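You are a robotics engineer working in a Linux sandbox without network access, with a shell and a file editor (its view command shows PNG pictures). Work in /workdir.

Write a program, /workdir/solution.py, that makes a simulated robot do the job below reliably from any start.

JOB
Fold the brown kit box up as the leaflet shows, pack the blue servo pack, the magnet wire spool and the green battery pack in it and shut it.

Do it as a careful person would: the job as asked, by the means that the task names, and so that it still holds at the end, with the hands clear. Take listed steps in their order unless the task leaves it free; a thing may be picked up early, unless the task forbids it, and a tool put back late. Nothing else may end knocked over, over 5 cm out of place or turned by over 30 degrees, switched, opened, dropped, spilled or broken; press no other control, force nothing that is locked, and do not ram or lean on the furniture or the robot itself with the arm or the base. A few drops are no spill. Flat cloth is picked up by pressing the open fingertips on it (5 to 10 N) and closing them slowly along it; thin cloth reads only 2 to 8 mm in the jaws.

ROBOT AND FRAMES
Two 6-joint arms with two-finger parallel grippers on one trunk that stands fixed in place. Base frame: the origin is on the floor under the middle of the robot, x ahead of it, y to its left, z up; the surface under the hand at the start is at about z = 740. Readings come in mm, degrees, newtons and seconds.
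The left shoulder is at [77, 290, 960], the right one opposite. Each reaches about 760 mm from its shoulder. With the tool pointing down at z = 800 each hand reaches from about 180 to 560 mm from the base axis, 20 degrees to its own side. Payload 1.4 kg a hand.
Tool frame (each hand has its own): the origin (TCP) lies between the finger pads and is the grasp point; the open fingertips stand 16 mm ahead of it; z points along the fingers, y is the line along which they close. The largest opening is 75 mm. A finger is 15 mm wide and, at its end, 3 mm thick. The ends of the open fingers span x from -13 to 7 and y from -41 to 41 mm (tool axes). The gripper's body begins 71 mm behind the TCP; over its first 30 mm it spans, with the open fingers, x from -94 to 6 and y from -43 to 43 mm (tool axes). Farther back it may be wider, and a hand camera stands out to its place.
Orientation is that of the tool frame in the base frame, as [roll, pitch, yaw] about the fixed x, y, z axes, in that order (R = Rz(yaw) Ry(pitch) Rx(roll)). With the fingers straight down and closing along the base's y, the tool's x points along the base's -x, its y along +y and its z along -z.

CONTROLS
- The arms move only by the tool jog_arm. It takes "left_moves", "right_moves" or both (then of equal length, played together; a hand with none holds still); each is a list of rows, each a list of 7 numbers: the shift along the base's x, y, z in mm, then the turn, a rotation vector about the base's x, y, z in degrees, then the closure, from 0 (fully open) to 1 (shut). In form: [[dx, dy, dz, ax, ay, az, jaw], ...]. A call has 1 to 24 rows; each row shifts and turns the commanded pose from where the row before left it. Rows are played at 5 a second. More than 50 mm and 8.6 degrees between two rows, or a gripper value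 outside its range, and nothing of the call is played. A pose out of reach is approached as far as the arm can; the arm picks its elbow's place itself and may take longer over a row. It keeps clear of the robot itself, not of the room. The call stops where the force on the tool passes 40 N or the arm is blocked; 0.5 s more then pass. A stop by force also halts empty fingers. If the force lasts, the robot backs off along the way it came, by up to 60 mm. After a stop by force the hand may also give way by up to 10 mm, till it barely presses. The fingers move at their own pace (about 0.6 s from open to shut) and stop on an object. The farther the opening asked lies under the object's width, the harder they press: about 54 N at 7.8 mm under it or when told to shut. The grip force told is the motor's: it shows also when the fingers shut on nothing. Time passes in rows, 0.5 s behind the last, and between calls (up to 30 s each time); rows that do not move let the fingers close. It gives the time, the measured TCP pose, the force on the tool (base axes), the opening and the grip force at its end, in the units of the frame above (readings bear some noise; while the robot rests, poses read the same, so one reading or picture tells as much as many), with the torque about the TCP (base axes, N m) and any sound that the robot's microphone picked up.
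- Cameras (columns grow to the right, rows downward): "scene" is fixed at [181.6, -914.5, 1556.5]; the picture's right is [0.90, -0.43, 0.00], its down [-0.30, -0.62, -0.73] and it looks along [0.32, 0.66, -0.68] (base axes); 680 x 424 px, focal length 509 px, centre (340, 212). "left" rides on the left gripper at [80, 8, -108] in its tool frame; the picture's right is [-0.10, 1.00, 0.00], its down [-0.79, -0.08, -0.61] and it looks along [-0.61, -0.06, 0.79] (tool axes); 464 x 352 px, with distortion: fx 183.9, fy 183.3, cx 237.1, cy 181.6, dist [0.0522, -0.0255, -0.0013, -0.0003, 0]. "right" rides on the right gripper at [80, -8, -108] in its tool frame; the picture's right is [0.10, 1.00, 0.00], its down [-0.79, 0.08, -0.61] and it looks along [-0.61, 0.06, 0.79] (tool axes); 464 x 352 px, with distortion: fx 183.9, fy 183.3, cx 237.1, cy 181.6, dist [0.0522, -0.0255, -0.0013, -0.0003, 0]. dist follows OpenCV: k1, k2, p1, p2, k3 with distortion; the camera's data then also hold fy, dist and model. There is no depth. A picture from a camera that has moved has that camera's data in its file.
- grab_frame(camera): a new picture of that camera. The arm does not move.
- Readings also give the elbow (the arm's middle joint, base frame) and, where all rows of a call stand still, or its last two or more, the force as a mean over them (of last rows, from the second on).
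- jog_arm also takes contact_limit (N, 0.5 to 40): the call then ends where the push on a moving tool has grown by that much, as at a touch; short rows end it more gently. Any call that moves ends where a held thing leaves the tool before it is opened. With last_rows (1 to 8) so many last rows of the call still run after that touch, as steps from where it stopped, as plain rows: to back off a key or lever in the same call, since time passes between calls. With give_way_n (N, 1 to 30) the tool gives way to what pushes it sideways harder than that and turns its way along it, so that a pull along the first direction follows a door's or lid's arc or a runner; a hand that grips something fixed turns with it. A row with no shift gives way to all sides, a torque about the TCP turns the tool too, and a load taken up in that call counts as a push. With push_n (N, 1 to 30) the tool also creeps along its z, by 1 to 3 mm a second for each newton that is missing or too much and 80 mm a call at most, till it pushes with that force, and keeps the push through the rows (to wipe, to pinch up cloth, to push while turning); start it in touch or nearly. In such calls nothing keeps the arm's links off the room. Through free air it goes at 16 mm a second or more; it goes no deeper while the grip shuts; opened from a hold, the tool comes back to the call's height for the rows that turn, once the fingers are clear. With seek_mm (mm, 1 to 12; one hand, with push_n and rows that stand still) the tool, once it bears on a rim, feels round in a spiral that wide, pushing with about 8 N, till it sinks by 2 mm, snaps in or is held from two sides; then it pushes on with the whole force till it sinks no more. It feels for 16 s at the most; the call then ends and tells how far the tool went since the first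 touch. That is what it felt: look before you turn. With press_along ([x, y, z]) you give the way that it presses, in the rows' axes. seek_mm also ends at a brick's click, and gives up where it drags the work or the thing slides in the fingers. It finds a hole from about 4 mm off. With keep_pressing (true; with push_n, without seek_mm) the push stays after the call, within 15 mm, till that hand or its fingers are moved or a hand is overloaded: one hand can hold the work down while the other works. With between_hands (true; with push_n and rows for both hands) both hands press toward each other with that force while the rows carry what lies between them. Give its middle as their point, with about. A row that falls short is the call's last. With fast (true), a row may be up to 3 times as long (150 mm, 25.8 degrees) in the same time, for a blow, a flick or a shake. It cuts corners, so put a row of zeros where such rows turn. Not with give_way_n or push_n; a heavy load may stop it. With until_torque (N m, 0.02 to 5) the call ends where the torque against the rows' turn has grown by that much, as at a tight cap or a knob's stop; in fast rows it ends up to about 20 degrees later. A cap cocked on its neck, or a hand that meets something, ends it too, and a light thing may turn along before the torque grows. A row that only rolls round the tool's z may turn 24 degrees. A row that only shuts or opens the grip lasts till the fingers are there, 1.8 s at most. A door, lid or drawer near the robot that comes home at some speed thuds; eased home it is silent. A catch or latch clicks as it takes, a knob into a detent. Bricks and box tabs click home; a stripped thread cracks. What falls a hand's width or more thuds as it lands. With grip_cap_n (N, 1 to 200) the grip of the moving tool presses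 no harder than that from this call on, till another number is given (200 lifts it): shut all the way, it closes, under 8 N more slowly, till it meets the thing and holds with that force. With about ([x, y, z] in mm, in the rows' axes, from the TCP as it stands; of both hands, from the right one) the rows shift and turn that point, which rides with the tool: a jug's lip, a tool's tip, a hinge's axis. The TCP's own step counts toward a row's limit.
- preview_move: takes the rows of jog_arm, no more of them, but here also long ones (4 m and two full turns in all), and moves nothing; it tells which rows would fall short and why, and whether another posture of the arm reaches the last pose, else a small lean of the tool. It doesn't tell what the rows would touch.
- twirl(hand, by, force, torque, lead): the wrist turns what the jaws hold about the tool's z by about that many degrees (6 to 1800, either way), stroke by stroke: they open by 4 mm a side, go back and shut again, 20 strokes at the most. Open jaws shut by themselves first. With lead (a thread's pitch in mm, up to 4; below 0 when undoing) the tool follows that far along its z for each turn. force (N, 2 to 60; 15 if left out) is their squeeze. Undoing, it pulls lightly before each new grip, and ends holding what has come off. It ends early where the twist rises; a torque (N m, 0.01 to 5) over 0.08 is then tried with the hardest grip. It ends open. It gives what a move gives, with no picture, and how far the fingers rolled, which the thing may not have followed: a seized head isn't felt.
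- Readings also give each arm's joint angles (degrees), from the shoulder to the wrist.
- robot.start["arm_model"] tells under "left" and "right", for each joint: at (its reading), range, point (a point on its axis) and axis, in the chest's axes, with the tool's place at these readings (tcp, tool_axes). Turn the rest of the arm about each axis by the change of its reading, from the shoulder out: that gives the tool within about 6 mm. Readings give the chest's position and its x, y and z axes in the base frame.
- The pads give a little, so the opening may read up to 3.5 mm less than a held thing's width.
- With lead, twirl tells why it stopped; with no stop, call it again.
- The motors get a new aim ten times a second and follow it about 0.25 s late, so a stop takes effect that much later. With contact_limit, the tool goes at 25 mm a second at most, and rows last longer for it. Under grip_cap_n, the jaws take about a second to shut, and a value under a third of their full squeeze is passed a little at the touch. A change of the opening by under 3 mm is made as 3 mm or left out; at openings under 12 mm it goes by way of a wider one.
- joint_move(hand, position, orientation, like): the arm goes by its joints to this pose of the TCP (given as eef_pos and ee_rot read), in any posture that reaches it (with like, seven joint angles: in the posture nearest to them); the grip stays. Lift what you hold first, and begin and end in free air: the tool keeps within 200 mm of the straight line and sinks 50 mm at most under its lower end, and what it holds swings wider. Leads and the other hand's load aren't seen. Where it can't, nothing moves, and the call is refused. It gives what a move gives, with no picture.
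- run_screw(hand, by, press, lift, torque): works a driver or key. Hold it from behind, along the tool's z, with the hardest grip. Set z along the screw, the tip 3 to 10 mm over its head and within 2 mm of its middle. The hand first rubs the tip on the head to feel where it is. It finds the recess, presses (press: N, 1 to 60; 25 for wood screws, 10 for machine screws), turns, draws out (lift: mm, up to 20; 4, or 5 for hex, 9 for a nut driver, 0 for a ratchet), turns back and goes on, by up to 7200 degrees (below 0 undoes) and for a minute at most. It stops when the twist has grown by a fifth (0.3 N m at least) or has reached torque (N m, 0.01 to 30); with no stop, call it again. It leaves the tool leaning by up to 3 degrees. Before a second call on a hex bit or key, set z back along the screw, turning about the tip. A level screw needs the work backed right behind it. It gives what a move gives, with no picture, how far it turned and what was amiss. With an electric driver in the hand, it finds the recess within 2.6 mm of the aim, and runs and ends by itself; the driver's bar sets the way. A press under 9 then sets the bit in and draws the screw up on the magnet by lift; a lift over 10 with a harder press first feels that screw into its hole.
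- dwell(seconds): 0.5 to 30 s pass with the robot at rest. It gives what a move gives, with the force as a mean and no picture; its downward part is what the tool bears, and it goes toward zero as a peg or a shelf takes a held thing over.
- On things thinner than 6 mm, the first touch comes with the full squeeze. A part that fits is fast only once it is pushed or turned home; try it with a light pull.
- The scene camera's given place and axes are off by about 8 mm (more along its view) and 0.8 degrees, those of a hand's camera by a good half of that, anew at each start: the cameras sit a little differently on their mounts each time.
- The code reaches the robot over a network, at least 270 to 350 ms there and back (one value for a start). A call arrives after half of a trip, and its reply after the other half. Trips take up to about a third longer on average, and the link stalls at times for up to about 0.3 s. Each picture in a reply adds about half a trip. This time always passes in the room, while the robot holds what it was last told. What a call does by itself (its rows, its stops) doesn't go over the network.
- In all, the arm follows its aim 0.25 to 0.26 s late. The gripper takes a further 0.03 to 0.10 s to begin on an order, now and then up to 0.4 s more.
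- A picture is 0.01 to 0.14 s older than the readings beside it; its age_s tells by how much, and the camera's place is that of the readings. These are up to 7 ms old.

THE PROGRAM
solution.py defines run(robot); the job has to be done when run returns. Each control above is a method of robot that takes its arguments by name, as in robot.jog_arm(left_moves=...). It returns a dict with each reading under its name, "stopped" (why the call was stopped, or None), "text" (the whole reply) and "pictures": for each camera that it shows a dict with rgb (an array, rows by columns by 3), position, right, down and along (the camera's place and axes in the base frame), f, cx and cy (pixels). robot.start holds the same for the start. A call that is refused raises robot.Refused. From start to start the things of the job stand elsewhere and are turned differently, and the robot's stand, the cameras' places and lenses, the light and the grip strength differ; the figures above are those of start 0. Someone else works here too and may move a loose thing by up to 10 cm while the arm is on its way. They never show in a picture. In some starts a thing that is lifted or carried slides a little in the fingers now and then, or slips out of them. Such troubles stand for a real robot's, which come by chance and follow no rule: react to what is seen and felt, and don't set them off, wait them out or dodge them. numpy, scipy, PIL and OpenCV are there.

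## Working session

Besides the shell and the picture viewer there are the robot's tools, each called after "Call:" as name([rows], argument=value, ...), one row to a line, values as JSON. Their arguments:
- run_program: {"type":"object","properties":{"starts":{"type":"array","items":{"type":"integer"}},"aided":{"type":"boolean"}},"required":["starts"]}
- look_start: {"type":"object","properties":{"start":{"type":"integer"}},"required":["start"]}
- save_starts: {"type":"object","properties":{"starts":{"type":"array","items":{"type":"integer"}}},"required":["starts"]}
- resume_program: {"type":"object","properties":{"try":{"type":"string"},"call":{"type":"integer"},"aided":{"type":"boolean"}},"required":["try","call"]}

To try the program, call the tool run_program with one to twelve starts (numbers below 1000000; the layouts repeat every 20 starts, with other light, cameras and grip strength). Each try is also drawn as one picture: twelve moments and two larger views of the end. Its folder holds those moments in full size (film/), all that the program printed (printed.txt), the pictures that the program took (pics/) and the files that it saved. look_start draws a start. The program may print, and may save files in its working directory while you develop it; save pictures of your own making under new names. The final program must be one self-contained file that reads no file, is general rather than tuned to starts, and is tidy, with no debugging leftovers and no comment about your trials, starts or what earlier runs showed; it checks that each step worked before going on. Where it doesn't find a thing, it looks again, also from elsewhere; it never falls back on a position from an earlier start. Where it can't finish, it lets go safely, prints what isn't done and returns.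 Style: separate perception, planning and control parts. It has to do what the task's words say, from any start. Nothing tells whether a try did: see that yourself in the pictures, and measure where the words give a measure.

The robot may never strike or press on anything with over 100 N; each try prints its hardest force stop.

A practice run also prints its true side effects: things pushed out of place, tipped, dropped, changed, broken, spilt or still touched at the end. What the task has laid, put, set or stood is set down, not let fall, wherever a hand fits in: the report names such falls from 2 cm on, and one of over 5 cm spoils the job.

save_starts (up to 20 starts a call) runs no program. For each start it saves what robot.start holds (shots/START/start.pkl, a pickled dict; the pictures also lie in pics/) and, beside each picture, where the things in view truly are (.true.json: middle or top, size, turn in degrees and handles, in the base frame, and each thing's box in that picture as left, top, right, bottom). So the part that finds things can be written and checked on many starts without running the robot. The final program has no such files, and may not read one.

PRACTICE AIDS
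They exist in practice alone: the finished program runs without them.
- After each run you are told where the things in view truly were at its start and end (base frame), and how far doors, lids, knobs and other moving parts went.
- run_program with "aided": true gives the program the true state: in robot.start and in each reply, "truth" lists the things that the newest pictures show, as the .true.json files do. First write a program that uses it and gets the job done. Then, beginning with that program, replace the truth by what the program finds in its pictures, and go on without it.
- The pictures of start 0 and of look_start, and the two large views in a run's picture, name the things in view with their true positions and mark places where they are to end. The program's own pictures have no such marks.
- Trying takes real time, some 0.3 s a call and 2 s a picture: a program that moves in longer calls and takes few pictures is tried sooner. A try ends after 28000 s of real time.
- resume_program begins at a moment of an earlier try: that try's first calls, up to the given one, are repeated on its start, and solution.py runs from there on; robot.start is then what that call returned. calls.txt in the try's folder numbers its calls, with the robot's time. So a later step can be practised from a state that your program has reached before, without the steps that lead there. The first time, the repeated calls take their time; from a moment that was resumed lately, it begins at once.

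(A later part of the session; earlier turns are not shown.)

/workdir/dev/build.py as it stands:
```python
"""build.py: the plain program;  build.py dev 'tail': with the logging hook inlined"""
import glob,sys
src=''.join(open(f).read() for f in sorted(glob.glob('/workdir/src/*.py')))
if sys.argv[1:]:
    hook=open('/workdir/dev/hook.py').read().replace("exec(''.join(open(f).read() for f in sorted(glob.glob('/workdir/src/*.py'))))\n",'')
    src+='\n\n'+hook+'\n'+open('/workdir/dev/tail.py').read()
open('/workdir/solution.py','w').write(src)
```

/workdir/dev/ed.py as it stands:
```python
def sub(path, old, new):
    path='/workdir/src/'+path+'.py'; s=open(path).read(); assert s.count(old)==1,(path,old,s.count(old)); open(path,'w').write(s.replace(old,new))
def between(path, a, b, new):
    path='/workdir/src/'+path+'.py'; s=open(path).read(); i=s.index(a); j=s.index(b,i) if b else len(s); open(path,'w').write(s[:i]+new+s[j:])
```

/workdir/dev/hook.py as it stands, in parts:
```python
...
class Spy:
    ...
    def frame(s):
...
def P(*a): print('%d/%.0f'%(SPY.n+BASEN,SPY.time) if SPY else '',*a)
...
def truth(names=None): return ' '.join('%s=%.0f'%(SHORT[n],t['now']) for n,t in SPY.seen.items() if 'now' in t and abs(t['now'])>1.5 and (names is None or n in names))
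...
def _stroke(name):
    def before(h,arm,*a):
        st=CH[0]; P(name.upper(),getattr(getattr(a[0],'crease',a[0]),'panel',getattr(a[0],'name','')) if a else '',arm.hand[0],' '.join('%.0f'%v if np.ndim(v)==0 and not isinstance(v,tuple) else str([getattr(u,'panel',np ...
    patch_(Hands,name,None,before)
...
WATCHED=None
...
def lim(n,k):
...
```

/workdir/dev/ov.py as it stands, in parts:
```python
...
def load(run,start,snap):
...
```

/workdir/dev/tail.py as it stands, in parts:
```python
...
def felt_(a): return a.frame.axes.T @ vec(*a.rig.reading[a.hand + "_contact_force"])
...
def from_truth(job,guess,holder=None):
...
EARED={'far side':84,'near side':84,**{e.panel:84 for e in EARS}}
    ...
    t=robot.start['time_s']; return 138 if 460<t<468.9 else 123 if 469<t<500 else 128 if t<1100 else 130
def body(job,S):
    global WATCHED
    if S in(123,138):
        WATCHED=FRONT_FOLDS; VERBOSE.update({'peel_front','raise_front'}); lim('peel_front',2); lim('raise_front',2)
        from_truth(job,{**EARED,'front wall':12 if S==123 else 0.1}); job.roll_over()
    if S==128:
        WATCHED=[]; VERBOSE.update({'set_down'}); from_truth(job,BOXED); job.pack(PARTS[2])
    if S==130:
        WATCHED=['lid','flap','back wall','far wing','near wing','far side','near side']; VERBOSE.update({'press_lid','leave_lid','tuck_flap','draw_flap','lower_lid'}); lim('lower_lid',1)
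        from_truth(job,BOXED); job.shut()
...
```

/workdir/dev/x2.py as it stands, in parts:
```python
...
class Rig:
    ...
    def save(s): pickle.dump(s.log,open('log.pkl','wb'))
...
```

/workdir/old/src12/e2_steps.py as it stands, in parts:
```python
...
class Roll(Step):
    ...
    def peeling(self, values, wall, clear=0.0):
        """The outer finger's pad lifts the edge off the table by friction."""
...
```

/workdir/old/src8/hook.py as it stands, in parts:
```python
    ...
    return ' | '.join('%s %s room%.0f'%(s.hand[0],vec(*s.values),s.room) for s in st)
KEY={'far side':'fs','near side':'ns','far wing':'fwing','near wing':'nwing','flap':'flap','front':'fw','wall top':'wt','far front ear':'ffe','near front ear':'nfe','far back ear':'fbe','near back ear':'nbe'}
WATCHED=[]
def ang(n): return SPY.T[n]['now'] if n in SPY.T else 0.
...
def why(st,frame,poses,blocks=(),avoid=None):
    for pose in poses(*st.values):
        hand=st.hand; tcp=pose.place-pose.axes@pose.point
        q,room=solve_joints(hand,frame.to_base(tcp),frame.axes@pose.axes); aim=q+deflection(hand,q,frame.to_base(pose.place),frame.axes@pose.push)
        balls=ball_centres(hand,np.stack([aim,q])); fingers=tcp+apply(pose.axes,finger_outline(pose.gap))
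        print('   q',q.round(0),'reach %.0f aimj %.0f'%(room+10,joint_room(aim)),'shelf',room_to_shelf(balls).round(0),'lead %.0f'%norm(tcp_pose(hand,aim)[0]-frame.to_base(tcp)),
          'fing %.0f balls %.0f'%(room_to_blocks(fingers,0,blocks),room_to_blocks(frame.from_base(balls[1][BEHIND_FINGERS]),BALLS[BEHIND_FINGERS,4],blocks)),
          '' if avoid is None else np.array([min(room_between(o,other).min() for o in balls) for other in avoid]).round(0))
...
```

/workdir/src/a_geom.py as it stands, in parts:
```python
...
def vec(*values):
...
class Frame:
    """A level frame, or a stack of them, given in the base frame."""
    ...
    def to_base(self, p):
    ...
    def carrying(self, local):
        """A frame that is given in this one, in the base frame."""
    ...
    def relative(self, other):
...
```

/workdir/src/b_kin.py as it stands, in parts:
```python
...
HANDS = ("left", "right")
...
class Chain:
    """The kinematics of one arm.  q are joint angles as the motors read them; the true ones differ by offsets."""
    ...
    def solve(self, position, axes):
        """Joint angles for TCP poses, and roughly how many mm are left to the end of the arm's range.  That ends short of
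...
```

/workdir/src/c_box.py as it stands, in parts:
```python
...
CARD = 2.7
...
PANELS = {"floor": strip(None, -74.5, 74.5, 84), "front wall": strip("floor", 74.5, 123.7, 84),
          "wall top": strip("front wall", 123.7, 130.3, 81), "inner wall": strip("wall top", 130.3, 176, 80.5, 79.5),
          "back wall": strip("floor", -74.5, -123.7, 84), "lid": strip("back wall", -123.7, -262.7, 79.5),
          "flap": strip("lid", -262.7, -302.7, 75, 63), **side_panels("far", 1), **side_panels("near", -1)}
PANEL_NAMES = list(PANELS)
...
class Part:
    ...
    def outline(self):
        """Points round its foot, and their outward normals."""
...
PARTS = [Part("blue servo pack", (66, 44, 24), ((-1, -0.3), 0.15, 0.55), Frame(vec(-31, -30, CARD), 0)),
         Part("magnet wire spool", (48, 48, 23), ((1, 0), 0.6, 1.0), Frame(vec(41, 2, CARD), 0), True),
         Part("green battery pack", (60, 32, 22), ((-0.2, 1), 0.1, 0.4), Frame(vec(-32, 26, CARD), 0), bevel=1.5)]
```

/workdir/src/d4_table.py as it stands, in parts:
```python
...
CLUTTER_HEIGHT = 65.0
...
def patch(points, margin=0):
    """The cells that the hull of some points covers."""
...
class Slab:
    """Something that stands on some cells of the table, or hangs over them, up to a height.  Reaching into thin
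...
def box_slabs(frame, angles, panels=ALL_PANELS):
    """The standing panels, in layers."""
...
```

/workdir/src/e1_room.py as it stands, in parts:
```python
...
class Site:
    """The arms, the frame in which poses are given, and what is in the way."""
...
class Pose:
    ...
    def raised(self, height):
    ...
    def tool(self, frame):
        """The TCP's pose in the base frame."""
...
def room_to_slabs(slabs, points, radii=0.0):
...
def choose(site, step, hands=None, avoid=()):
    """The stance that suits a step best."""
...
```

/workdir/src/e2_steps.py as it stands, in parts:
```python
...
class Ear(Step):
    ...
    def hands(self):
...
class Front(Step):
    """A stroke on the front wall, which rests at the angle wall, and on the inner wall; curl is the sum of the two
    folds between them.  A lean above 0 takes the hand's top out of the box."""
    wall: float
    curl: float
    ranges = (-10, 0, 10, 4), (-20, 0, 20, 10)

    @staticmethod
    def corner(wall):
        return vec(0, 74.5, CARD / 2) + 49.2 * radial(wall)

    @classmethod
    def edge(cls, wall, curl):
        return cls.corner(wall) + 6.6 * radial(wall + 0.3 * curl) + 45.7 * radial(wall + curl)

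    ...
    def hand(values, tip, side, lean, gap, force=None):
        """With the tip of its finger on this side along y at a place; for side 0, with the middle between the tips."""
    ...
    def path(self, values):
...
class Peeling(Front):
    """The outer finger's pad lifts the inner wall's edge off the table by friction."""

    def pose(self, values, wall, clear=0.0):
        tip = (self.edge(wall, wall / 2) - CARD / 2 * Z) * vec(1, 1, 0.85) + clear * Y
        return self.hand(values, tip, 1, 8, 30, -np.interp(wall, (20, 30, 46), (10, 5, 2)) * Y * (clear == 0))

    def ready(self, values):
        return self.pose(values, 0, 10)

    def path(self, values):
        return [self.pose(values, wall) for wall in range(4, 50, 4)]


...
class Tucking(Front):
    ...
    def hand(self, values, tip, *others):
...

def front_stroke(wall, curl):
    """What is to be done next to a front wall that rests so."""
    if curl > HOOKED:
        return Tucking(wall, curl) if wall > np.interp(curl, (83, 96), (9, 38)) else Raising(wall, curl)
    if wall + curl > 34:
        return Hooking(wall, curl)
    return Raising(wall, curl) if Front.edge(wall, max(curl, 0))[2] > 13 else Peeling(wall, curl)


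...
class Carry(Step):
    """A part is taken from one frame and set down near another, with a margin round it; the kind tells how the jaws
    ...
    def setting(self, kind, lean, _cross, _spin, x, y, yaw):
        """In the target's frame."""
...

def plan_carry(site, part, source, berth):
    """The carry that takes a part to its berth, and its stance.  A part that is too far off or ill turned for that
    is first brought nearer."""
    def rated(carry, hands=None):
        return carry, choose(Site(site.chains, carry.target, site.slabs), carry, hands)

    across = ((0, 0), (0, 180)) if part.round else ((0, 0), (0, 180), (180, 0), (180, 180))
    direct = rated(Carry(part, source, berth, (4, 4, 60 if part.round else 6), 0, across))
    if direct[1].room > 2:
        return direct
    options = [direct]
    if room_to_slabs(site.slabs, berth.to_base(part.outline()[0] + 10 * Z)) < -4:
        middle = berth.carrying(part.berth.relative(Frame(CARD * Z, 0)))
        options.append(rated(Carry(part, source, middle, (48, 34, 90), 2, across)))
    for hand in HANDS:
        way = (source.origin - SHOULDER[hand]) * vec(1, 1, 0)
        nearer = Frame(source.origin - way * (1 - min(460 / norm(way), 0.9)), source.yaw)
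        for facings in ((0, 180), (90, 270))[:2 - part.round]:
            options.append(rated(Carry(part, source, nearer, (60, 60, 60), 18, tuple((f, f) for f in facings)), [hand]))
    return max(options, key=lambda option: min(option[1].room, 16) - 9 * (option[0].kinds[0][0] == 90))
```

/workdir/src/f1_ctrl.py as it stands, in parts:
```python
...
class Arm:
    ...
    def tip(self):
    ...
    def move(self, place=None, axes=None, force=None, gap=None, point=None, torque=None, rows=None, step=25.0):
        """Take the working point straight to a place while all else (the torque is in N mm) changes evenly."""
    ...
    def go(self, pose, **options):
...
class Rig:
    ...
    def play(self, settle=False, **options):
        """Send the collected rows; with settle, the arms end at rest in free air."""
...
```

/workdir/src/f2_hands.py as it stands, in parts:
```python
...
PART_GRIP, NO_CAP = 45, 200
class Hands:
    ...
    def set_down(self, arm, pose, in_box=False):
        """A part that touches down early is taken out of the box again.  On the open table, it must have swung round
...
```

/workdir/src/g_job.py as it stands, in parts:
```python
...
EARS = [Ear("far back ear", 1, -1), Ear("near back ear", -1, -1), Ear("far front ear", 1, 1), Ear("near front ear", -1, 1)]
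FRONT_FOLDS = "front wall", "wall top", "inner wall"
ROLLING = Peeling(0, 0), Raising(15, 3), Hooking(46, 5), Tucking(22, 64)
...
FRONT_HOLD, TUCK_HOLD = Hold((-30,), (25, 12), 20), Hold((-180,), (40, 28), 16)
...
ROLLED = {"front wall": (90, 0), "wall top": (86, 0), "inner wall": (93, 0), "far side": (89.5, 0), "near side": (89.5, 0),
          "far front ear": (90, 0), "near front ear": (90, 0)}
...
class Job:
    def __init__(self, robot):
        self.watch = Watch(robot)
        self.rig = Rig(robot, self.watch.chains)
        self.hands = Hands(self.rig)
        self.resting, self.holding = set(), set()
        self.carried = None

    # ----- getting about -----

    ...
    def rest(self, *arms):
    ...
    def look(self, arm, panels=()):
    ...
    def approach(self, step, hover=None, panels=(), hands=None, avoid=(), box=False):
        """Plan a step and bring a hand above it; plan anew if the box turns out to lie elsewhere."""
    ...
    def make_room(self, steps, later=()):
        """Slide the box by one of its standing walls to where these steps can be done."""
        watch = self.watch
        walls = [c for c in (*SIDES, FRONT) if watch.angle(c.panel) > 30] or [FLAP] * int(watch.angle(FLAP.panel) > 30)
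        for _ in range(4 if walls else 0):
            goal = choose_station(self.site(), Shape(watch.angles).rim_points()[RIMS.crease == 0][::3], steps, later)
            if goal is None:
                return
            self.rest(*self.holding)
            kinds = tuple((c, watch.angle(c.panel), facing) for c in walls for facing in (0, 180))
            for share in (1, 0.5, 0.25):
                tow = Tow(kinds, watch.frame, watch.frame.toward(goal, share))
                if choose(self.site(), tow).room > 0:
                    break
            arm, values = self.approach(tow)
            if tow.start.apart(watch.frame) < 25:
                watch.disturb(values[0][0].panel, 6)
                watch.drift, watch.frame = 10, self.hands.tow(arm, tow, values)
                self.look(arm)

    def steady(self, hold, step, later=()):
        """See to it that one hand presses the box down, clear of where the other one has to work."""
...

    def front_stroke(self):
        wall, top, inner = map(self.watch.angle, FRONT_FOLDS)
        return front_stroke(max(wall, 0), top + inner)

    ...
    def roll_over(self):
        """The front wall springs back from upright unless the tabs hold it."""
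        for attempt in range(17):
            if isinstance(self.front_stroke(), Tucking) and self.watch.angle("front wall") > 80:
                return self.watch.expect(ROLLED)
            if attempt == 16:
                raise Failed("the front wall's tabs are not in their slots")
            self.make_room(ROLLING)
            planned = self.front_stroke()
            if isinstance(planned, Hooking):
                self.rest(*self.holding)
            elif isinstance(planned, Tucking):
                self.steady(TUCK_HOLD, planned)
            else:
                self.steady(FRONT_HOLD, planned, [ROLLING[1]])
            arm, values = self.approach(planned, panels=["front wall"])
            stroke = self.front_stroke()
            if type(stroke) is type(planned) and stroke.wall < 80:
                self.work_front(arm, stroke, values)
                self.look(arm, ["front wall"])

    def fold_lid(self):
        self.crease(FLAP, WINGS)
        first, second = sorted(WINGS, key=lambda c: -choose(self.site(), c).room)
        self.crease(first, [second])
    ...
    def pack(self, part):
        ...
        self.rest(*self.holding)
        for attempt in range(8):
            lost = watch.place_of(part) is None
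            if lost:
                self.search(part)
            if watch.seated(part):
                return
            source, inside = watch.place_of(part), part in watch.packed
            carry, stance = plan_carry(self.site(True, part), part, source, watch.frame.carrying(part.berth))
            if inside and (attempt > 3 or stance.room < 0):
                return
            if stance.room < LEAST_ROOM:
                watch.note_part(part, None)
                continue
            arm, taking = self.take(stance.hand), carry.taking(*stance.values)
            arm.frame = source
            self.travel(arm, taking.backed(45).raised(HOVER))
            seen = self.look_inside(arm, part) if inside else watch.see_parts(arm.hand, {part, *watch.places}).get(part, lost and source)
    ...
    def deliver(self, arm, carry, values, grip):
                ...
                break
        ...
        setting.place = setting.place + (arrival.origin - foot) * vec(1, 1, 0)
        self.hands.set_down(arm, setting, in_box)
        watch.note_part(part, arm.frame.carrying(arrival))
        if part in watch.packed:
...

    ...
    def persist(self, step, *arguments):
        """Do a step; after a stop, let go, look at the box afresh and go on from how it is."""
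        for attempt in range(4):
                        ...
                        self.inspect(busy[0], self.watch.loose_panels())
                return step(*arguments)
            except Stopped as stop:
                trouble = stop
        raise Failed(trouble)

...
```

```bash
cd /workdir && python - <<'E'
s=open('dev/tail.py').read()
s=s.replace("def body(job,S):\n    global WATCHED\n",'''def variants(job):
    from_truth(job,{**EARED,'front wall':0.1}); st=Peeling(0,0)
    job.steady(FRONT_HOLD,st,[ROLLING[1]]); arm,v=job.approach(st); rig=job.rig
    for lean,slide,push,down,steps in ((22,0,10,2,(4,8,12)),(8,0,10,2,(1,2,3,4,6,8,12)),(8,0,15,2,(4,8,12)),(8,45,10,2,(4,8,12)),(8,0,10,6,(4,8,12)),(-3,0,10,2,(4,8,12)),(8,0,6,2,(4,8,12)),(8,0,10,2,(4,8,12))):
        vv=(v[0],slide,v[2])
        def pose(wall,clear=0): return st.hand(vv,(st.edge(wall,wall/2)-CARD/2*Z)*vec(1,1,0.85)+clear*Y,1,lean,30,-push*Y*(clear==0))
        landing,touching=pose(0,10),pose(0)
        arm.go(landing.raised(14)).go(landing,step=6).move(force=-4*Z,rows=2)
        arm.go(touching,force=touching.push-10*Z,rows=4).go(touching,force=touching.push-down*Z,rows=8); rig.play(grip_cap_n=NO_CAP)
        a=(arm.tip.round(1),felt_(arm).round(0))
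        for w in steps: arm.go(pose(w),rows=1)
        rig.play(); P('VAR',lean,slide,push,down,len(steps),a,arm.tip.round(0),felt_(arm).round(0),truth(FRONT_FOLDS))
        arm.go(pose(12,16),rows=2)
def body(job,S):
    global WATCHED
    return variants(job)
''')
open('dev/tail.py','w').write(s)
E
python dev/build.py dev; cat src/e1_room.py | sed -n 1,400p | grep -n "misses\|trust" ; sed -n '/^class Step/,/^def choose_station/p' src/e1_room.py; python - <<'E'
from PIL import Image
fs=['680','693','695','698']; S=Image.new('RGB',(1856,1408))
for i,f in enumerate(fs): S.paste(Image.open(f'/workdir/runs/090_start130/pics/{f}_right.png').convert('RGB').resize((928,704),Image.BICUBIC),(i%2*928,i//2*704))
S.save('/workdir/sheet_130b.png')
E
```

```text
67:    (least, best, most, the room that it is worth to stay at the best).  misses lists the hand and kind of vain tries."""
68:    hands, kinds, ranges, misses = HANDS, (0, 180), (), ()
81:    def trust(self, hand, kind, merit):
82:        """What is left of a stance's merit after the misses in it."""
83:        return np.minimum(merit, merit / 2 ** self.misses.count((hand, kind)))
137:    found, _, hand, kind = max(options, key=lambda option: step.trust(*option[2:], option[1]))
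151:        merits.append(np.max([step.trust(hand, kind, room_for(site, step, hand, kind, values) - step.cost(values))
class Step:
    """Something that a hand does.  poses(kind, *values) lists poses that it passes through; each value has a range
    (least, best, most, the room that it is worth to stay at the best).  misses lists the hand and kind of vain tries."""
    hands, kinds, ranges, misses = HANDS, (0, 180), (), ()

    def poses(self, kind, *values):
        raise NotImplementedError

    def obstacles(self, frame):
        """What only gets in the way while the step lasts."""
        return []

    def cost(self, values):
        low, best, high, worth = vec(*self.ranges).T
        return (worth * ((values - best) / np.maximum(high - best, best - low)) ** 2).sum(-1)

    def trust(self, hand, kind, merit):
        """What is left of a stance's merit after the misses in it."""
        return np.minimum(merit, merit / 2 ** self.misses.count((hand, kind)))


def finger_point(axes, direction, gap):
    """The tip (tool frame) of the finger that stands on this side of the hand."""
    side = np.sign(np.sum(axes[..., 1] * direction, -1))
    return FINGERTIP + side[..., None] * Y * gap / 2


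def finger_outline(gap):
    """Points on the wedge-shaped fingers, in the tool frame; the first two are their tips."""
    return vec(*[FINGERTIP + side * (gap / 2 + 2) * Y for side in (-1, 1)],
               *[(7 - share * 1.15 * h, side * (gap / 2 + back * (3 + 0.36 * h)), 16 - h)
                 for share, step in ((0, 14), (0.5, 14), (1, 4)) for h in range(14, 87, step) for side in (-1, 1) for back in (0, 1)])


def room_to_slabs(slabs, points, radii=0.0):
    return reduce(np.minimum, [(slab.room(points) - radii).min(-1) for slab in slabs], np.full(points.shape[:-2], 99.0))


def arm_clearance(slabs, position, axes, outline, balls):
    """How far an arm and the outline of its hand stay from the slabs and, but for the fingertips, from the table."""
    points = np.concatenate([position[..., None, :] + outline @ np.swapaxes(axes, -1, -2), balls[..., BEHIND_FINGERS, :]], -2)
    radii = np.r_[np.zeros(len(outline)), BALLS[BEHIND_FINGERS, 4]]
    return np.minimum(room_to_slabs(slabs, points, radii), (points[..., 2] - radii - TABLE_Z)[..., 2:].min(-1))


def assess(site, hand, pose):
    """The room that a pose leaves, and the balls that outline the arm as it is aimed and as it stands."""
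    chain, (position, axes) = site.chains[hand], pose.tool(site.frame)
    q, reach = chain.solve(position, axes)
    aim = q + chain.deflection(q, site.frame.to_base(pose.place), apply(site.frame.axes, pose.push))
    balls = chain.balls(np.stack([aim, q]))
    clearance = arm_clearance(site.slabs, position, axes, finger_outline(pose.gap), balls[1])
    if pose.load is not None:
        clearance = np.minimum(clearance, room_to_slabs(site.slabs, site.frame.to_base(pose.load)))
    lead = norm(chain.tcp(aim)[0] - position)
    rooms = [reach + 10, joint_room(aim), *room_to_shelf(balls), AMPLE_ROOM + (MOST_LEAD - 15 - lead) / 4, 12 + 2 * clearance]
    return np.min(rooms, 0), balls


def room_for(site, step, hand, kind, values, avoid=()):
    """The room that a step leaves for a stack of values; avoid lists the other arm's balls in its poses."""
    rooms, balls = zip(*[assess(site, hand, pose) for pose in step.poses(kind, *values.T)])
    rooms += tuple(room_between(own, other[:, None]).min(0) for own in balls for other in avoid)
    return np.minimum(reduce(np.minimum, rooms), AMPLE_ROOM)


def choose(site, step, hands=None, avoid=()):
    """The stance that suits a step best."""
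    site = Site(site.chains, site.frame, site.slabs + step.obstacles(site.frame))
    low, _, high, _ = vec(*step.ranges).T
    options = [(*search(lambda values: room_for(site, step, hand, kind, values, avoid) - step.cost(values), low, high, 20 + 20 * len(low)),
                hand, kind) for hand in hands or step.hands for kind in step.kinds]
    found, _, hand, kind = max(options, key=lambda option: step.trust(*option[2:], option[1]))
    values = (kind, *map(np.asarray, found))
    return Stance(hand, values, room_for(site, step, hand, kind, found[None], avoid)[0],
                  np.array([assess(site, hand, pose)[1] for pose in step.poses(*values)]))


def rate_stations(site, steps, stations):
    """How well the worst of some steps could be done with the box at each station (x, y, yaw)."""
    site = Site(site.chains, station_frame(stations), site.slabs)
    merits = [np.full(len(stations), AMPLE_ROOM)]
    for step in steps:
        low, _, high, _ = vec(*step.ranges).T
        shares = np.stack([np.arange(12) / 11, (np.arange(12) * 0.382 + 0.5) % 1], -1)
        values = low + (high - low) * shares[:, ::-1][:, -len(low):]
        merits.append(np.max([step.trust(hand, kind, room_for(site, step, hand, kind, values) - step.cost(values))
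                              for hand in step.hands for kind in step.kinds], (0, 2)))
    return np.min(merits, 0)


def station_frame(stations):
    return Frame((stations * vec(1, 1, 0) + TABLE_Z * Z)[..., None, :], stations[..., 2:])


def choose_station(site, outline, steps, later=()):
```

Call:
resume_program(try="090_start138", call=182, aided=true)

```text
start 138: the program ran to its end; ended at 549 s after 29 calls; force stops 0; side effects: kit box is still touched; kit box inner is still touched; picture: runs/094_start138/film.png
truly, at the start (base frame, mm): brown kit box middle [295.0, -95.0, 741.0], turned -161.0 degrees; blue servo pack middle [525.0, -1.0, 752.0], turned -90.0 degrees; brown kit box inside top [296.0, -97.0, 743.0], turned -161.0 degrees; magnet wire spool middle [513.0, -101.0, 751.0], turned 90.0 degrees; green battery pack middle [550.0, -216.0, 751.0], turned 132.0 degrees; brown kit box lid middle [358.0, -278.0, 741.0], turned to 0.0 degrees (shut 90.0, open 0.0); brown kit box back wall middle [328.0, -189.0, 741.0], turned to -0.0 degrees (shut 90.0, open 0.0); brown kit box right lid wing middle [267.0, -313.0, 741.0], turned to 0.0 degrees (shut 90.0, open 0.0); brown kit box right back ear middle [225.0, -224.0, 741.0], turned to 0.0 degrees (shut 90.0, open 0.0); brown kit box lid flap middle [388.0, -363.0, 741.0], turned to 0.0 degrees (shut 90.0, open 0.0); brown kit box left lid wing middle [452.0, -249.0, 741.0], turned to 0.0 degrees (shut 90.0, open 0.0); brown kit box left back ear middle [430.0, -153.0, 741.0], turned to 0.0 degrees (shut 90.0, open 0.0); brown kit box inner wall middle [245.0, 51.0, 741.0], turned to 0.0 degrees (shut 90.0, open 0.0); brown kit box wall top middle [254.0, 25.0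, 741.0], turned to -0.0 degrees (shut 90.0, open 0.0); brown kit box right side middle [193.0, -131.0, 741.0], turned to -0.0 degrees (shut 90.0, open 0.0); brown kit box front wall middle [263.0, -2.0, 741.0], turned to -0.0 degrees (shut 90.0, open 0.0)
truly, at the end (base frame, mm): brown kit box middle [355.0, -63.0, 741.0], turned 162.0 degrees; blue servo pack middle [526.0, -2.0, 752.0], turned -92.0 degrees; brown kit box inside top [355.0, -64.0, 743.0], turned 162.0 degrees; magnet wire spool middle [580.0, -114.0, 751.0], turned 90.0 degrees; green battery pack middle [550.0, -216.0, 751.0], turned 132.0 degrees; brown kit box inner wall middle [403.0, 83.0, 753.0], turned to 4.3 degrees (shut 90.0, open 0.0); brown kit box wall top middle [395.0, 58.0, 747.0], turned to 4.9 degrees (shut 90.0, open 0.0); brown kit box right back ear middle [275.0, -115.0, 769.0], turned to 82.2 degrees (shut 90.0, open 0.0); brown kit box back wall middle [324.0, -157.0, 741.0], turned to 0.2 degrees (shut 90.0, open 0.0); brown kit box front wall middle [386.0, 32.0, 744.0], turned to 5.3 degrees (shut 90.0, open 0.0); brown kit box left back ear middle [388.0, -152.0, 768.0], turned to 82.8 degrees (shut 90.0, open 0.0); brown kit box right side middle [273.0, -36.0, 766.0], turned to 83.4 degrees (shut 90.0, open 0.0); brown kit box left front ear middle [433.0, -9.0, 768.0], turned to 83.3 degrees (shut 90.0, open 0.0); brown kit box left side middle [437.0, -89.0, 766.0], turned to 85.3 degrees (shut 90.0, open 0.0); brown kit box right front ear middle [323.0, 25.0, 769.0], turned to 85.5 degrees (shut 90.0, open 0.0); brown kit box lid middle [295.0, -246.0, 742.0], turned to -0.1 degrees (shut 90.0, open 0.0)
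truly, parts that move: brown kit box lid turns from 90 (shut) to 0 (open) degrees: 0 at the start, -0.1 to 0 on the way, -0.1 at the end; brown kit box back wall turns from 90 (shut) to 0 (open) degrees: -0 at the start, -0 to 0.2 on the way, 0.2 at the end; brown kit box right lid wing turns from 90 (shut) to 0 (open) degrees: 0 at the start, 0 to 0.3 on the way, 0.3 at the end; brown kit box right back ear turns from 90 (shut) to 0 (open) degrees: 0 at the start, 0 to 85.5 on the way, 82.2 at the end; brown kit box lid flap turns from 90 (shut) to 0 (open) degrees: 0 at the start, 0 to 0 on the way, 0 at the end; brown kit box left lid wing turns from 90 (shut) to 0 (open) degrees: 0 at the start, 0 to 0.2 on the way, 0.2 at the end; brown kit box left back ear turns from 90 (shut) to 0 (open) degrees: 0 at the start, 0 to 82.9 on the way, 82.8 at the end; brown kit box inner wall turns from 90 (shut) to 0 (open) degrees: 0 at the start, 0 to 6.8 on the way, 4.3 at the end
```

```bash
cd /workdir; for d in $(ls -d runs/* | tail -1); do echo == $d; cat $d/out.txt | cut -c1-200; done; cat > /tmp/p128.py <<'E'
import sys; sys.path.insert(0,'/workdir')
exec(open('/workdir/dev/hook.py').read())
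st=pickle.load(open('/workdir/runs/091_start128/snap_0.pkl','rb'))
chains={h:Chain(h,st['cams'][h][0]) for h in HANDS}
fr=Frame(vec(280,-21,740),1.0); ang=np.zeros(len(PANELS))
B={'far side':89.5,'near side':89.5,**{e.panel:86 for e in EARS},**{k:v[0] for k,v in ROLLED.items()},'back wall':35,'lid':1,'flap':60,'far wing':96,'near wing':96}
for k,n in enumerate(PANEL_NAMES): ang[k]=B.get(n,0)
slabs=[Slab(st['clutter'],CLUTTER_HEIGHT)]+box_slabs(fr,ang)+[Slab(patch(Frame(vec(*c,740),y).to_base(p.outline()[0]),4),p.size[2]+CARD) for p,c,y in ((PARTS[0],(251,-53),2),(PARTS[1],(319,-17),0))]
site=Site(chains,fr,slabs); part=PARTS[2]; src=Frame(vec(520,-106,740),174.0); berth=fr.carrying(part.berth)
for h in HANDS:
  for k in ((0,0),(0,180),(180,0),(180,180)):
    c=Carry(part,src,berth,(4,4,6),0,(k,)); s=choose(Site(chains,berth,slabs),c,[h]); q,reach=chains[h].solve(*c.setting(*s.values).tool(berth))
    print(h,k,'room %.0f'%s.room,np.round(s.values[1:]),'reach %.0f'%reach,np.round(q))
E
python /tmp/p128.py; sed -n '/^class Chain/,$p' src/b_kin.py
```

```text
== runs/094_start138
32/489  see r m0.98/125 (342,-68,-19) z+4 T(355,-62,-18) 
32/489 PRESS_DOWN  r -30 -5 -2 161 8 -20 room 18
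35/496  see l m1.00/87 (349,-69,-19) z+2 T(355,-62,-18) 
37/503 VAR 22 0 10 2 3 (array([  9.7, 171.9,   0.6]), array([1., 9., 5.])) [  9. 170.  17.] [ 1.  9. -1.] iw=4 wt=5 fw=4
39/510 VAR 8 0 10 2 7 (array([  8. , 171.9,  -0.4]), array([-3.,  7.,  5.])) [  8. 170.  16.] [ 1.  9. -2.] iw=4 wt=4 fw=5
41/517 VAR 8 0 15 2 3 (array([ 10.4, 169.5,  -0.2]), array([-1., 13.,  5.])) [ 11. 168.  19.] [-0. 12. -1.] iw=7 wt=7 fw=4
43/523 VAR 8 45 10 2 3 (array([ 50.3, 174. ,   0. ]), array([-5.,  9.,  4.])) [ 51. 174.  10.] [ 1.  9. -1.] iw=2 wt=2 fw=3
45/530 VAR 8 0 10 6 3 (array([  6.4, 171.6,  -0.9]), array([-3.,  8.,  8.])) [  7. 170.  15.] [ 1.  9. -2.] iw=3 wt=4 fw=5
47/536 VAR -3 0 10 2 3 (array([  1.9, 151. ,   2.2]), array([-4.,  5.,  3.])) [  4. 127.  16.] [-1.  1. -2.] 
49/543 VAR 8 0 6 2 3 (array([  8.1, 173. ,  -0.4]), array([-5.,  6.,  4.])) [  8. 172.  14.] [ 0.  6. -3.] iw=2 wt=3 fw=5
51/549 VAR 8 0 10 2 3 (array([  7.9, 171. ,  -0.1]), array([-5.,  8.,  4.])) [  8. 169.  16.] [ 1.  9. -2.] iw=4 wt=5 fw=5
51/549 end iw=4 wt=5 nbe=82 fw=5 fbe=83 ns=83 ffe=83 fs=85 nfe=86 cpu 3
left (0, 0) room -31 [-19.   1.   6.   0.  -0.  -0.] reach 74 [-47.  51.  89.  51.  13. -45.]
left (0, 180) room -31 [-19.   1.   6.   0.  -0.  -0.] reach 22 [-74.  32. 127.  14. -19. 107.]
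left (180, 0) room -24 [37. -1.  1.  0. -0. -0.] reach 96 [-69.  28. 127.   7. -35. -64.]
left (180, 180) room -17 [30.  2.  0.  0. -1.  6.] reach -17 [-52.  42.  99.  54.  24. 126.]
right (0, 0) room -37 [-18.  -1.  -6.   1.   0.   1.] reach 72 [ 48.  52.  87.  52. -11.  47.]
right (0, 180) room -37 [-18.  -1.  -6.   1.   0.   1.] reach 21 [  73.   32.  125.   15.   18. -108.]
right (180, 0) room -5 [ 4. -0. -2. -0.  0.  1.] reach 113 [ 55.  37. 106.  32.   5.  55.]
right (180, 180) room 3 [12.  1.  2. -0. -0. -3.] reach 3 [  60.   35.  110.   39.   -9. -116.]
class Chain:
    """The kinematics of one arm.  q are joint angles as the motors read them; the true ones differ by offsets."""

    def __init__(self, hand, offsets=0.0):
        self.hand, self.shoulder, self.offsets = hand, SHOULDER[hand], offsets

    def joints(self, position, axes):
        return self.solve(position, axes)[0]

    def solve(self, position, axes):
        """Joint angles for TCP poses, and roughly how many mm are left to the end of the arm's range.  That ends short of
        the straight arm, where the joints' friction reads as a great force."""
        wrist = position - apply(axes, WRIST_TO_TCP) - self.shoulder
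        swing = heading(wrist)
        m = turn(Z, -swing) @ axes
        pitch = np.degrees(np.arctan2(m[..., 0, 2], m[..., 2, 2])) % 360
        r = norm(wrist[..., :2]) - 20 - WRIST_LINK[2] * sin(pitch)
        z = wrist[..., 2] - WRIST_LINK[2] * cos(pitch)
        upper, fore = norm(UPPER_ARM), norm(FOREARM)
        bend = np.arccos(np.clip((r * r + z * z - upper ** 2 - fore ** 2) / (2 * upper * fore), -1, 1))
        lift = np.degrees(np.arctan2(r, z) - np.arctan2(fore * np.sin(bend), upper + fore * np.cos(bend)))
        elbow = np.degrees(bend + np.arctan2(-FOREARM[0], FOREARM[2]))
        q = np.stack([swing, lift, elbow, pitch - lift - elbow, -np.degrees(np.arcsin(np.clip(m[..., 1, 2], -1, 1))),
                      np.degrees(np.arctan2(m[..., 1, 0], m[..., 1, 1]))], -1) - self.offsets
        stretch = np.interp(upper + fore - np.hypot(r, z), (-500, 0, 8, 24, 500), (-500, -16, -10, 14, 500))
        return q, np.minimum(stretch, joint_room(q))

    def links(self, q):
        """Places and axes of the six joints' links, from the shoulder out."""
        q = q + self.offsets
        axes = [turn(Z, q[..., 0])]
        for axis, k in ((Y, 1), (Y, 2), (Y, 3), (X, 4), (Z, 5)):
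            axes.append(axes[-1] @ turn(axis, q[..., k]))
        places = [self.shoulder + 0 * q[..., :3]]
        for link, offset in zip(axes, (20 * X, UPPER_ARM, FOREARM, WRIST_LINK, ZERO)):
            places.append(places[-1] + apply(link, offset))
        return places, axes

    def tcp(self, q):
        places, axes = self.links(q)
        return places[5] + apply(axes[5], WRIST_TO_TCP), axes[5]

    def deflection(self, q, point, force, torque=ZERO):
        """How far the joints' aim has to lie beyond q for the hand to push with this force at this place."""
        places, axes = self.links(q)
        torques = [np.sum(link[..., k] * (np.cross(point - place, force) + torque), -1)
                   for place, link, k in zip(places, axes, (2, 1, 1, 1, 0, 2))]
        return np.degrees(np.stack(torques, -1) / 1000 / JOINT_STIFFNESS)

    def balls(self, q):
        places, axes = self.links(q)
        origins = np.stack([places[5] + apply(axes[5], WRIST_TO_TCP), places[4], places[4], places[3], places[2]], -2)
        link = BALLS[:, 0].astype(int)
        return origins[..., link, :] + apply(np.stack(axes[:0:-1], -3)[..., link, :, :], BALLS[:, 1:4])


def joint_room(q):
    return 2 * np.minimum(q - JOINT_LOW, JOINT_HIGH - q).min(-1)


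def read_pose(reading, hand):
    return vec(*reading[hand + "_eef_pos"]), Rotation.from_euler("xyz", reading[hand + "_ee_rot"], degrees=True).as_matrix()


def room_to_shelf(centres):
    ahead = np.maximum(centres[..., 0] - SHELF_FRONT, -20)
    beside = np.maximum(centres[..., 2] - SHELF_TOP, SHELF_BOTTOM - centres[..., 2])
    gap = np.where(beside > 0, np.hypot(np.maximum(ahead, 0), beside), np.maximum(ahead, beside))
    return (gap - BALLS[:, 4]).min(-1)


def room_between(a, b):
    """Between the balls of two arms; their last centimetre counts threefold."""
    a, b = ((centres - SHOULDER["left"]).astype(np.float32) for centres in (a, b))
    square = (a * a).sum(-1)[..., :, None] + (b * b).sum(-1)[..., None, :] - 2 * a @ np.swapaxes(b, -1, -2)
    gap = (np.sqrt(np.abs(square)) - BALL_REACH).min((-1, -2))
    return np.minimum(gap - 8, 3 * (gap - 10))
```

View /workdir/sheet_130b.png

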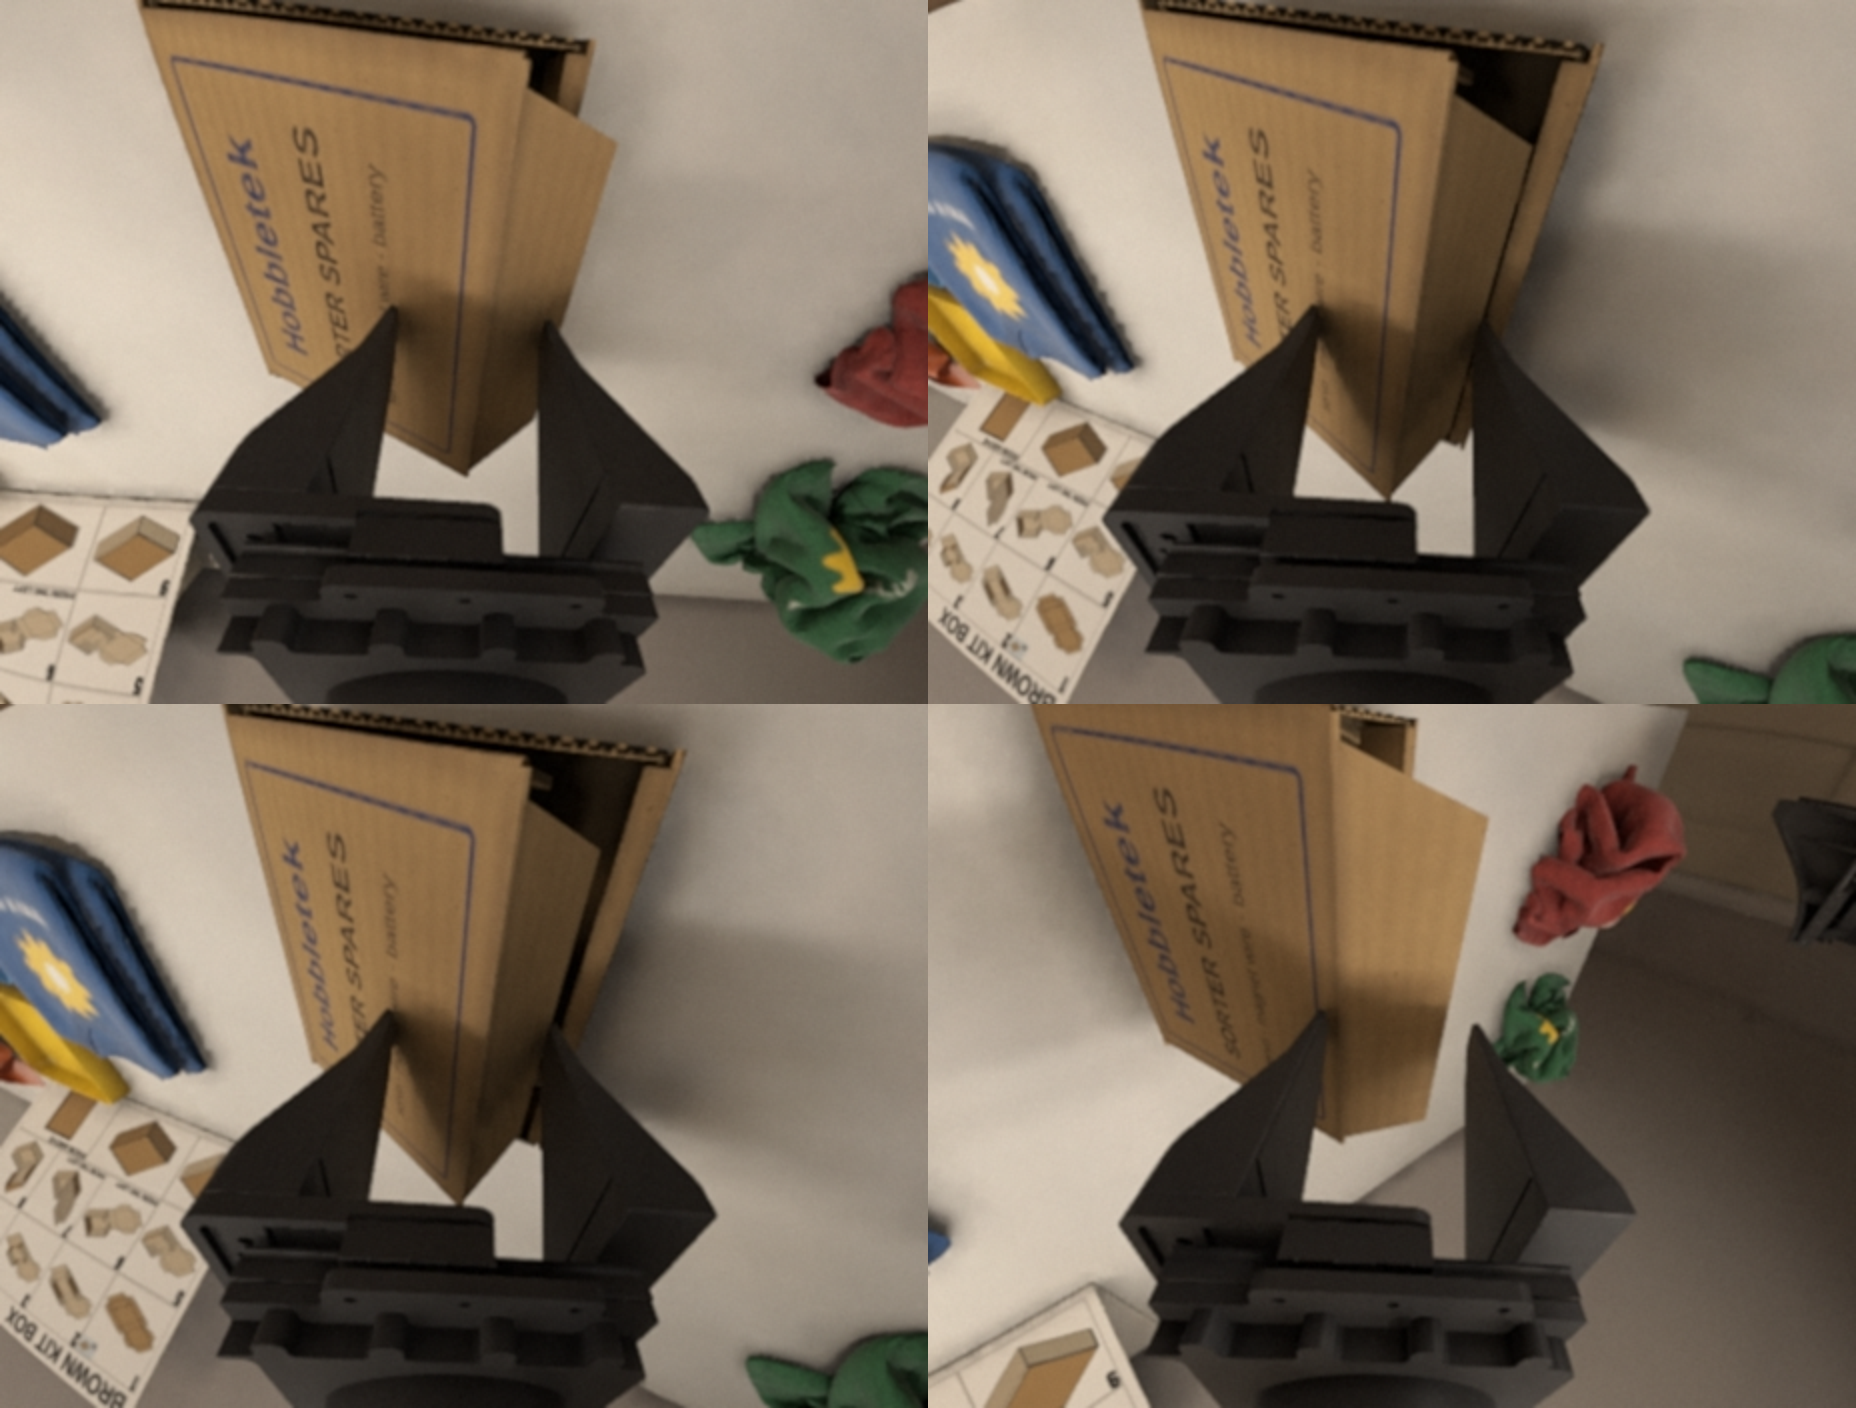

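```bash
cd /workdir && python - <<'E'
exec(open('dev/ed.py').read())
sub('e2_steps','''    wall: float
    curl: float
    ranges = (-10''','''    wall: float
    curl: float
    misses: tuple = ()
    ranges = (-10''')
sub('e2_steps','''    """The outer finger's pad lifts the inner wall's edge off the table by friction."""''','''    """The outer finger's pad lifts the inner wall's edge off the table by friction; after a miss, it leans more."""''')
sub('e2_steps','''self.hand(values, tip, 1, 8, 30, -np.interp(wall, (20, 30, 46)''','''self.hand(values, tip, 1, 22 if self.misses else 12, 30, -np.interp(wall, (20, 30, 46)''')
sub('e2_steps','''def front_stroke(wall, curl):
    """What is to be done next to a front wall that rests so."""''','''def front_stroke(wall, curl, misses):
    """What is to be done next to a front wall that rests so; the misses are those at peeling."""''')
sub('e2_steps','''else Peeling(wall, curl)''','''else Peeling(wall, curl, misses)''')
between('e2_steps','def plan_carry(','    for hand in HANDS:\n        way = (source','''def plan_carry(site, part, source, berth, again):
    """The carry that takes a part to its berth, and its stance.  If the berth is taken or the part has to be put in
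    again, any free place in the box will do.  A part that is too far off or ill turned is first brought nearer."""
    def rated(carry, hands=None):
        return carry, choose(Site(site.chains, carry.target, site.slabs), carry, hands)

    across, enough = ((0, 0), (0, 180)) if part.round else ((0, 0), (0, 180), (180, 0), (180, 180)), 8 if again else 2
    options = [rated(Carry(part, source, berth, (4, 4, 60 if part.round else 20 if part is PARTS[-1] else 6), 0, across))]
    taken = room_to_slabs(site.slabs, berth.to_base(part.outline()[0] + 10 * Z)) < -4
    if options[0][1].room <= enough and (taken or again):
        middle = berth.carrying(part.berth.relative(Frame(CARD * Z, 0)))
        options.append(rated(Carry(part, source, middle, (48, 34, 90), 2, across)))
    best = max(options, key=lambda option: option[1].room)
    if best[1].room > (2 if len(options) > 1 else enough):
        return best
''')
sub('g_job','''        self.carried = None

    # ----- getting''','''        self.carried, self.brought = None, set()

    # ----- getting''')
sub('g_job','''watch.frame.carrying(part.berth))
''','''watch.frame.carrying(part.berth), part in self.brought)
''')
sub('g_job','''        self.hands.set_down(arm, setting, in_box)
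''','''        if in_box:
            self.brought.add(part)
        self.hands.set_down(arm, setting, in_box)
''')
sub('g_job','''    def front_stroke(self):''','''    def front_stroke(self, misses=()):''')
sub('g_job','''max(wall, 0), top + inner)''','''max(wall, 0), top + inner, misses)''')
sub('g_job','''holds it."""
        for attempt in range(17):''' .replace('holds it','hold it'),'''hold it.  After a stroke in vain, the box is held anew."""
        misses = ()
        for attempt in range(17):''')
sub('g_job','''            planned = self.front_stroke()
''','''            planned = self.front_stroke(misses)
''')
sub('g_job','''            stroke = self.front_stroke()
''','''            stroke = self.front_stroke(misses)
''')
sub('g_job','''                self.look(arm, ["front wall"])
''','''                self.look(arm, ["front wall"])
                if isinstance(stroke, (Peeling, Raising)) and type(self.front_stroke()) is type(stroke):
                    misses += ((arm.hand, values[0]),) * isinstance(stroke, Peeling)
                    self.rest(*self.holding)
''')
sub('g_job','''                return step(*arguments)
''','''                step(*arguments)
                return self.rest(*self.holding)
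''')
sub('g_job','''        """Do a step; after a stop,''','''        """Do a step and leave off holding the box; after a stop,''')
sub('g_job','''        watch = self.watch
        self.rest(*self.holding)
        for attempt in range(8):''','''        watch = self.watch
        for attempt in range(8):''')
s=open('dev/tail.py').read()
s=s.replace("    return variants(job)\n","").replace("WATCHED=FRONT_FOLDS; VERBOSE.update({'peel_front','raise_front'}); lim('peel_front',2); lim('raise_front',2)","WATCHED=FRONT_FOLDS; VERBOSE.update({'peel_front'}); lim('peel_front',3); lim('raise_front',0)")
open('dev/tail.py','w').write(s)
E
sed -n '/^def plan_carry/,$p' src/e2_steps.py; python dev/build.py dev; python - <<'E'
s=open('/tmp/p128.py').read().split('for h in HANDS:\n  for k')[0]
s+='''
for again in (False,True):
    c,s=plan_carry(site,part,src,berth,again); print(again,c.leeway,s.hand,s.values[0],np.round(s.values[1:]),'room %.0f'%s.room,np.round(chains[s.hand].solve(*c.setting(*s.values).tool(c.target))[0]))
'''
exec(s)
E
```

```text
def plan_carry(site, part, source, berth, again):
    """The carry that takes a part to its berth, and its stance.  If the berth is taken or the part has to be put in
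    again, any free place in the box will do.  A part that is too far off or ill turned is first brought nearer."""
    def rated(carry, hands=None):
        return carry, choose(Site(site.chains, carry.target, site.slabs), carry, hands)

    across, enough = ((0, 0), (0, 180)) if part.round else ((0, 0), (0, 180), (180, 0), (180, 180)), 8 if again else 2
    options = [rated(Carry(part, source, berth, (4, 4, 60 if part.round else 20 if part is PARTS[-1] else 6), 0, across))]
    taken = room_to_slabs(site.slabs, berth.to_base(part.outline()[0] + 10 * Z)) < -4
    if options[0][1].room <= enough and (taken or again):
        middle = berth.carrying(part.berth.relative(Frame(CARD * Z, 0)))
        options.append(rated(Carry(part, source, middle, (48, 34, 90), 2, across)))
    best = max(options, key=lambda option: option[1].room)
    if best[1].room > (2 if len(options) > 1 else enough):
        return best
    for hand in HANDS:
        way = (source.origin - SHOULDER[hand]) * vec(1, 1, 0)
        nearer = Frame(source.origin - way * (1 - min(460 / norm(way), 0.9)), source.yaw)
        for facings in ((0, 180), (90, 270))[:2 - part.round]:
            options.append(rated(Carry(part, source, nearer, (60, 60, 60), 18, tuple((f, f) for f in facings)), [hand]))
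    return max(options, key=lambda option: min(option[1].room, 16) - 9 * (option[0].kinds[0][0] == 90))
False (4, 4, 20) right (180, 180) [16. -1.  2.  0. -2. -8.] room 7 [  58.   36.  108.   41.  -13. -114.]
True (48, 34, 90) right (180, 180) [ 28.   0.   1. -24.  22. -21.] room 11 [  51.   40.  103.   46.  -25. -110.]
```

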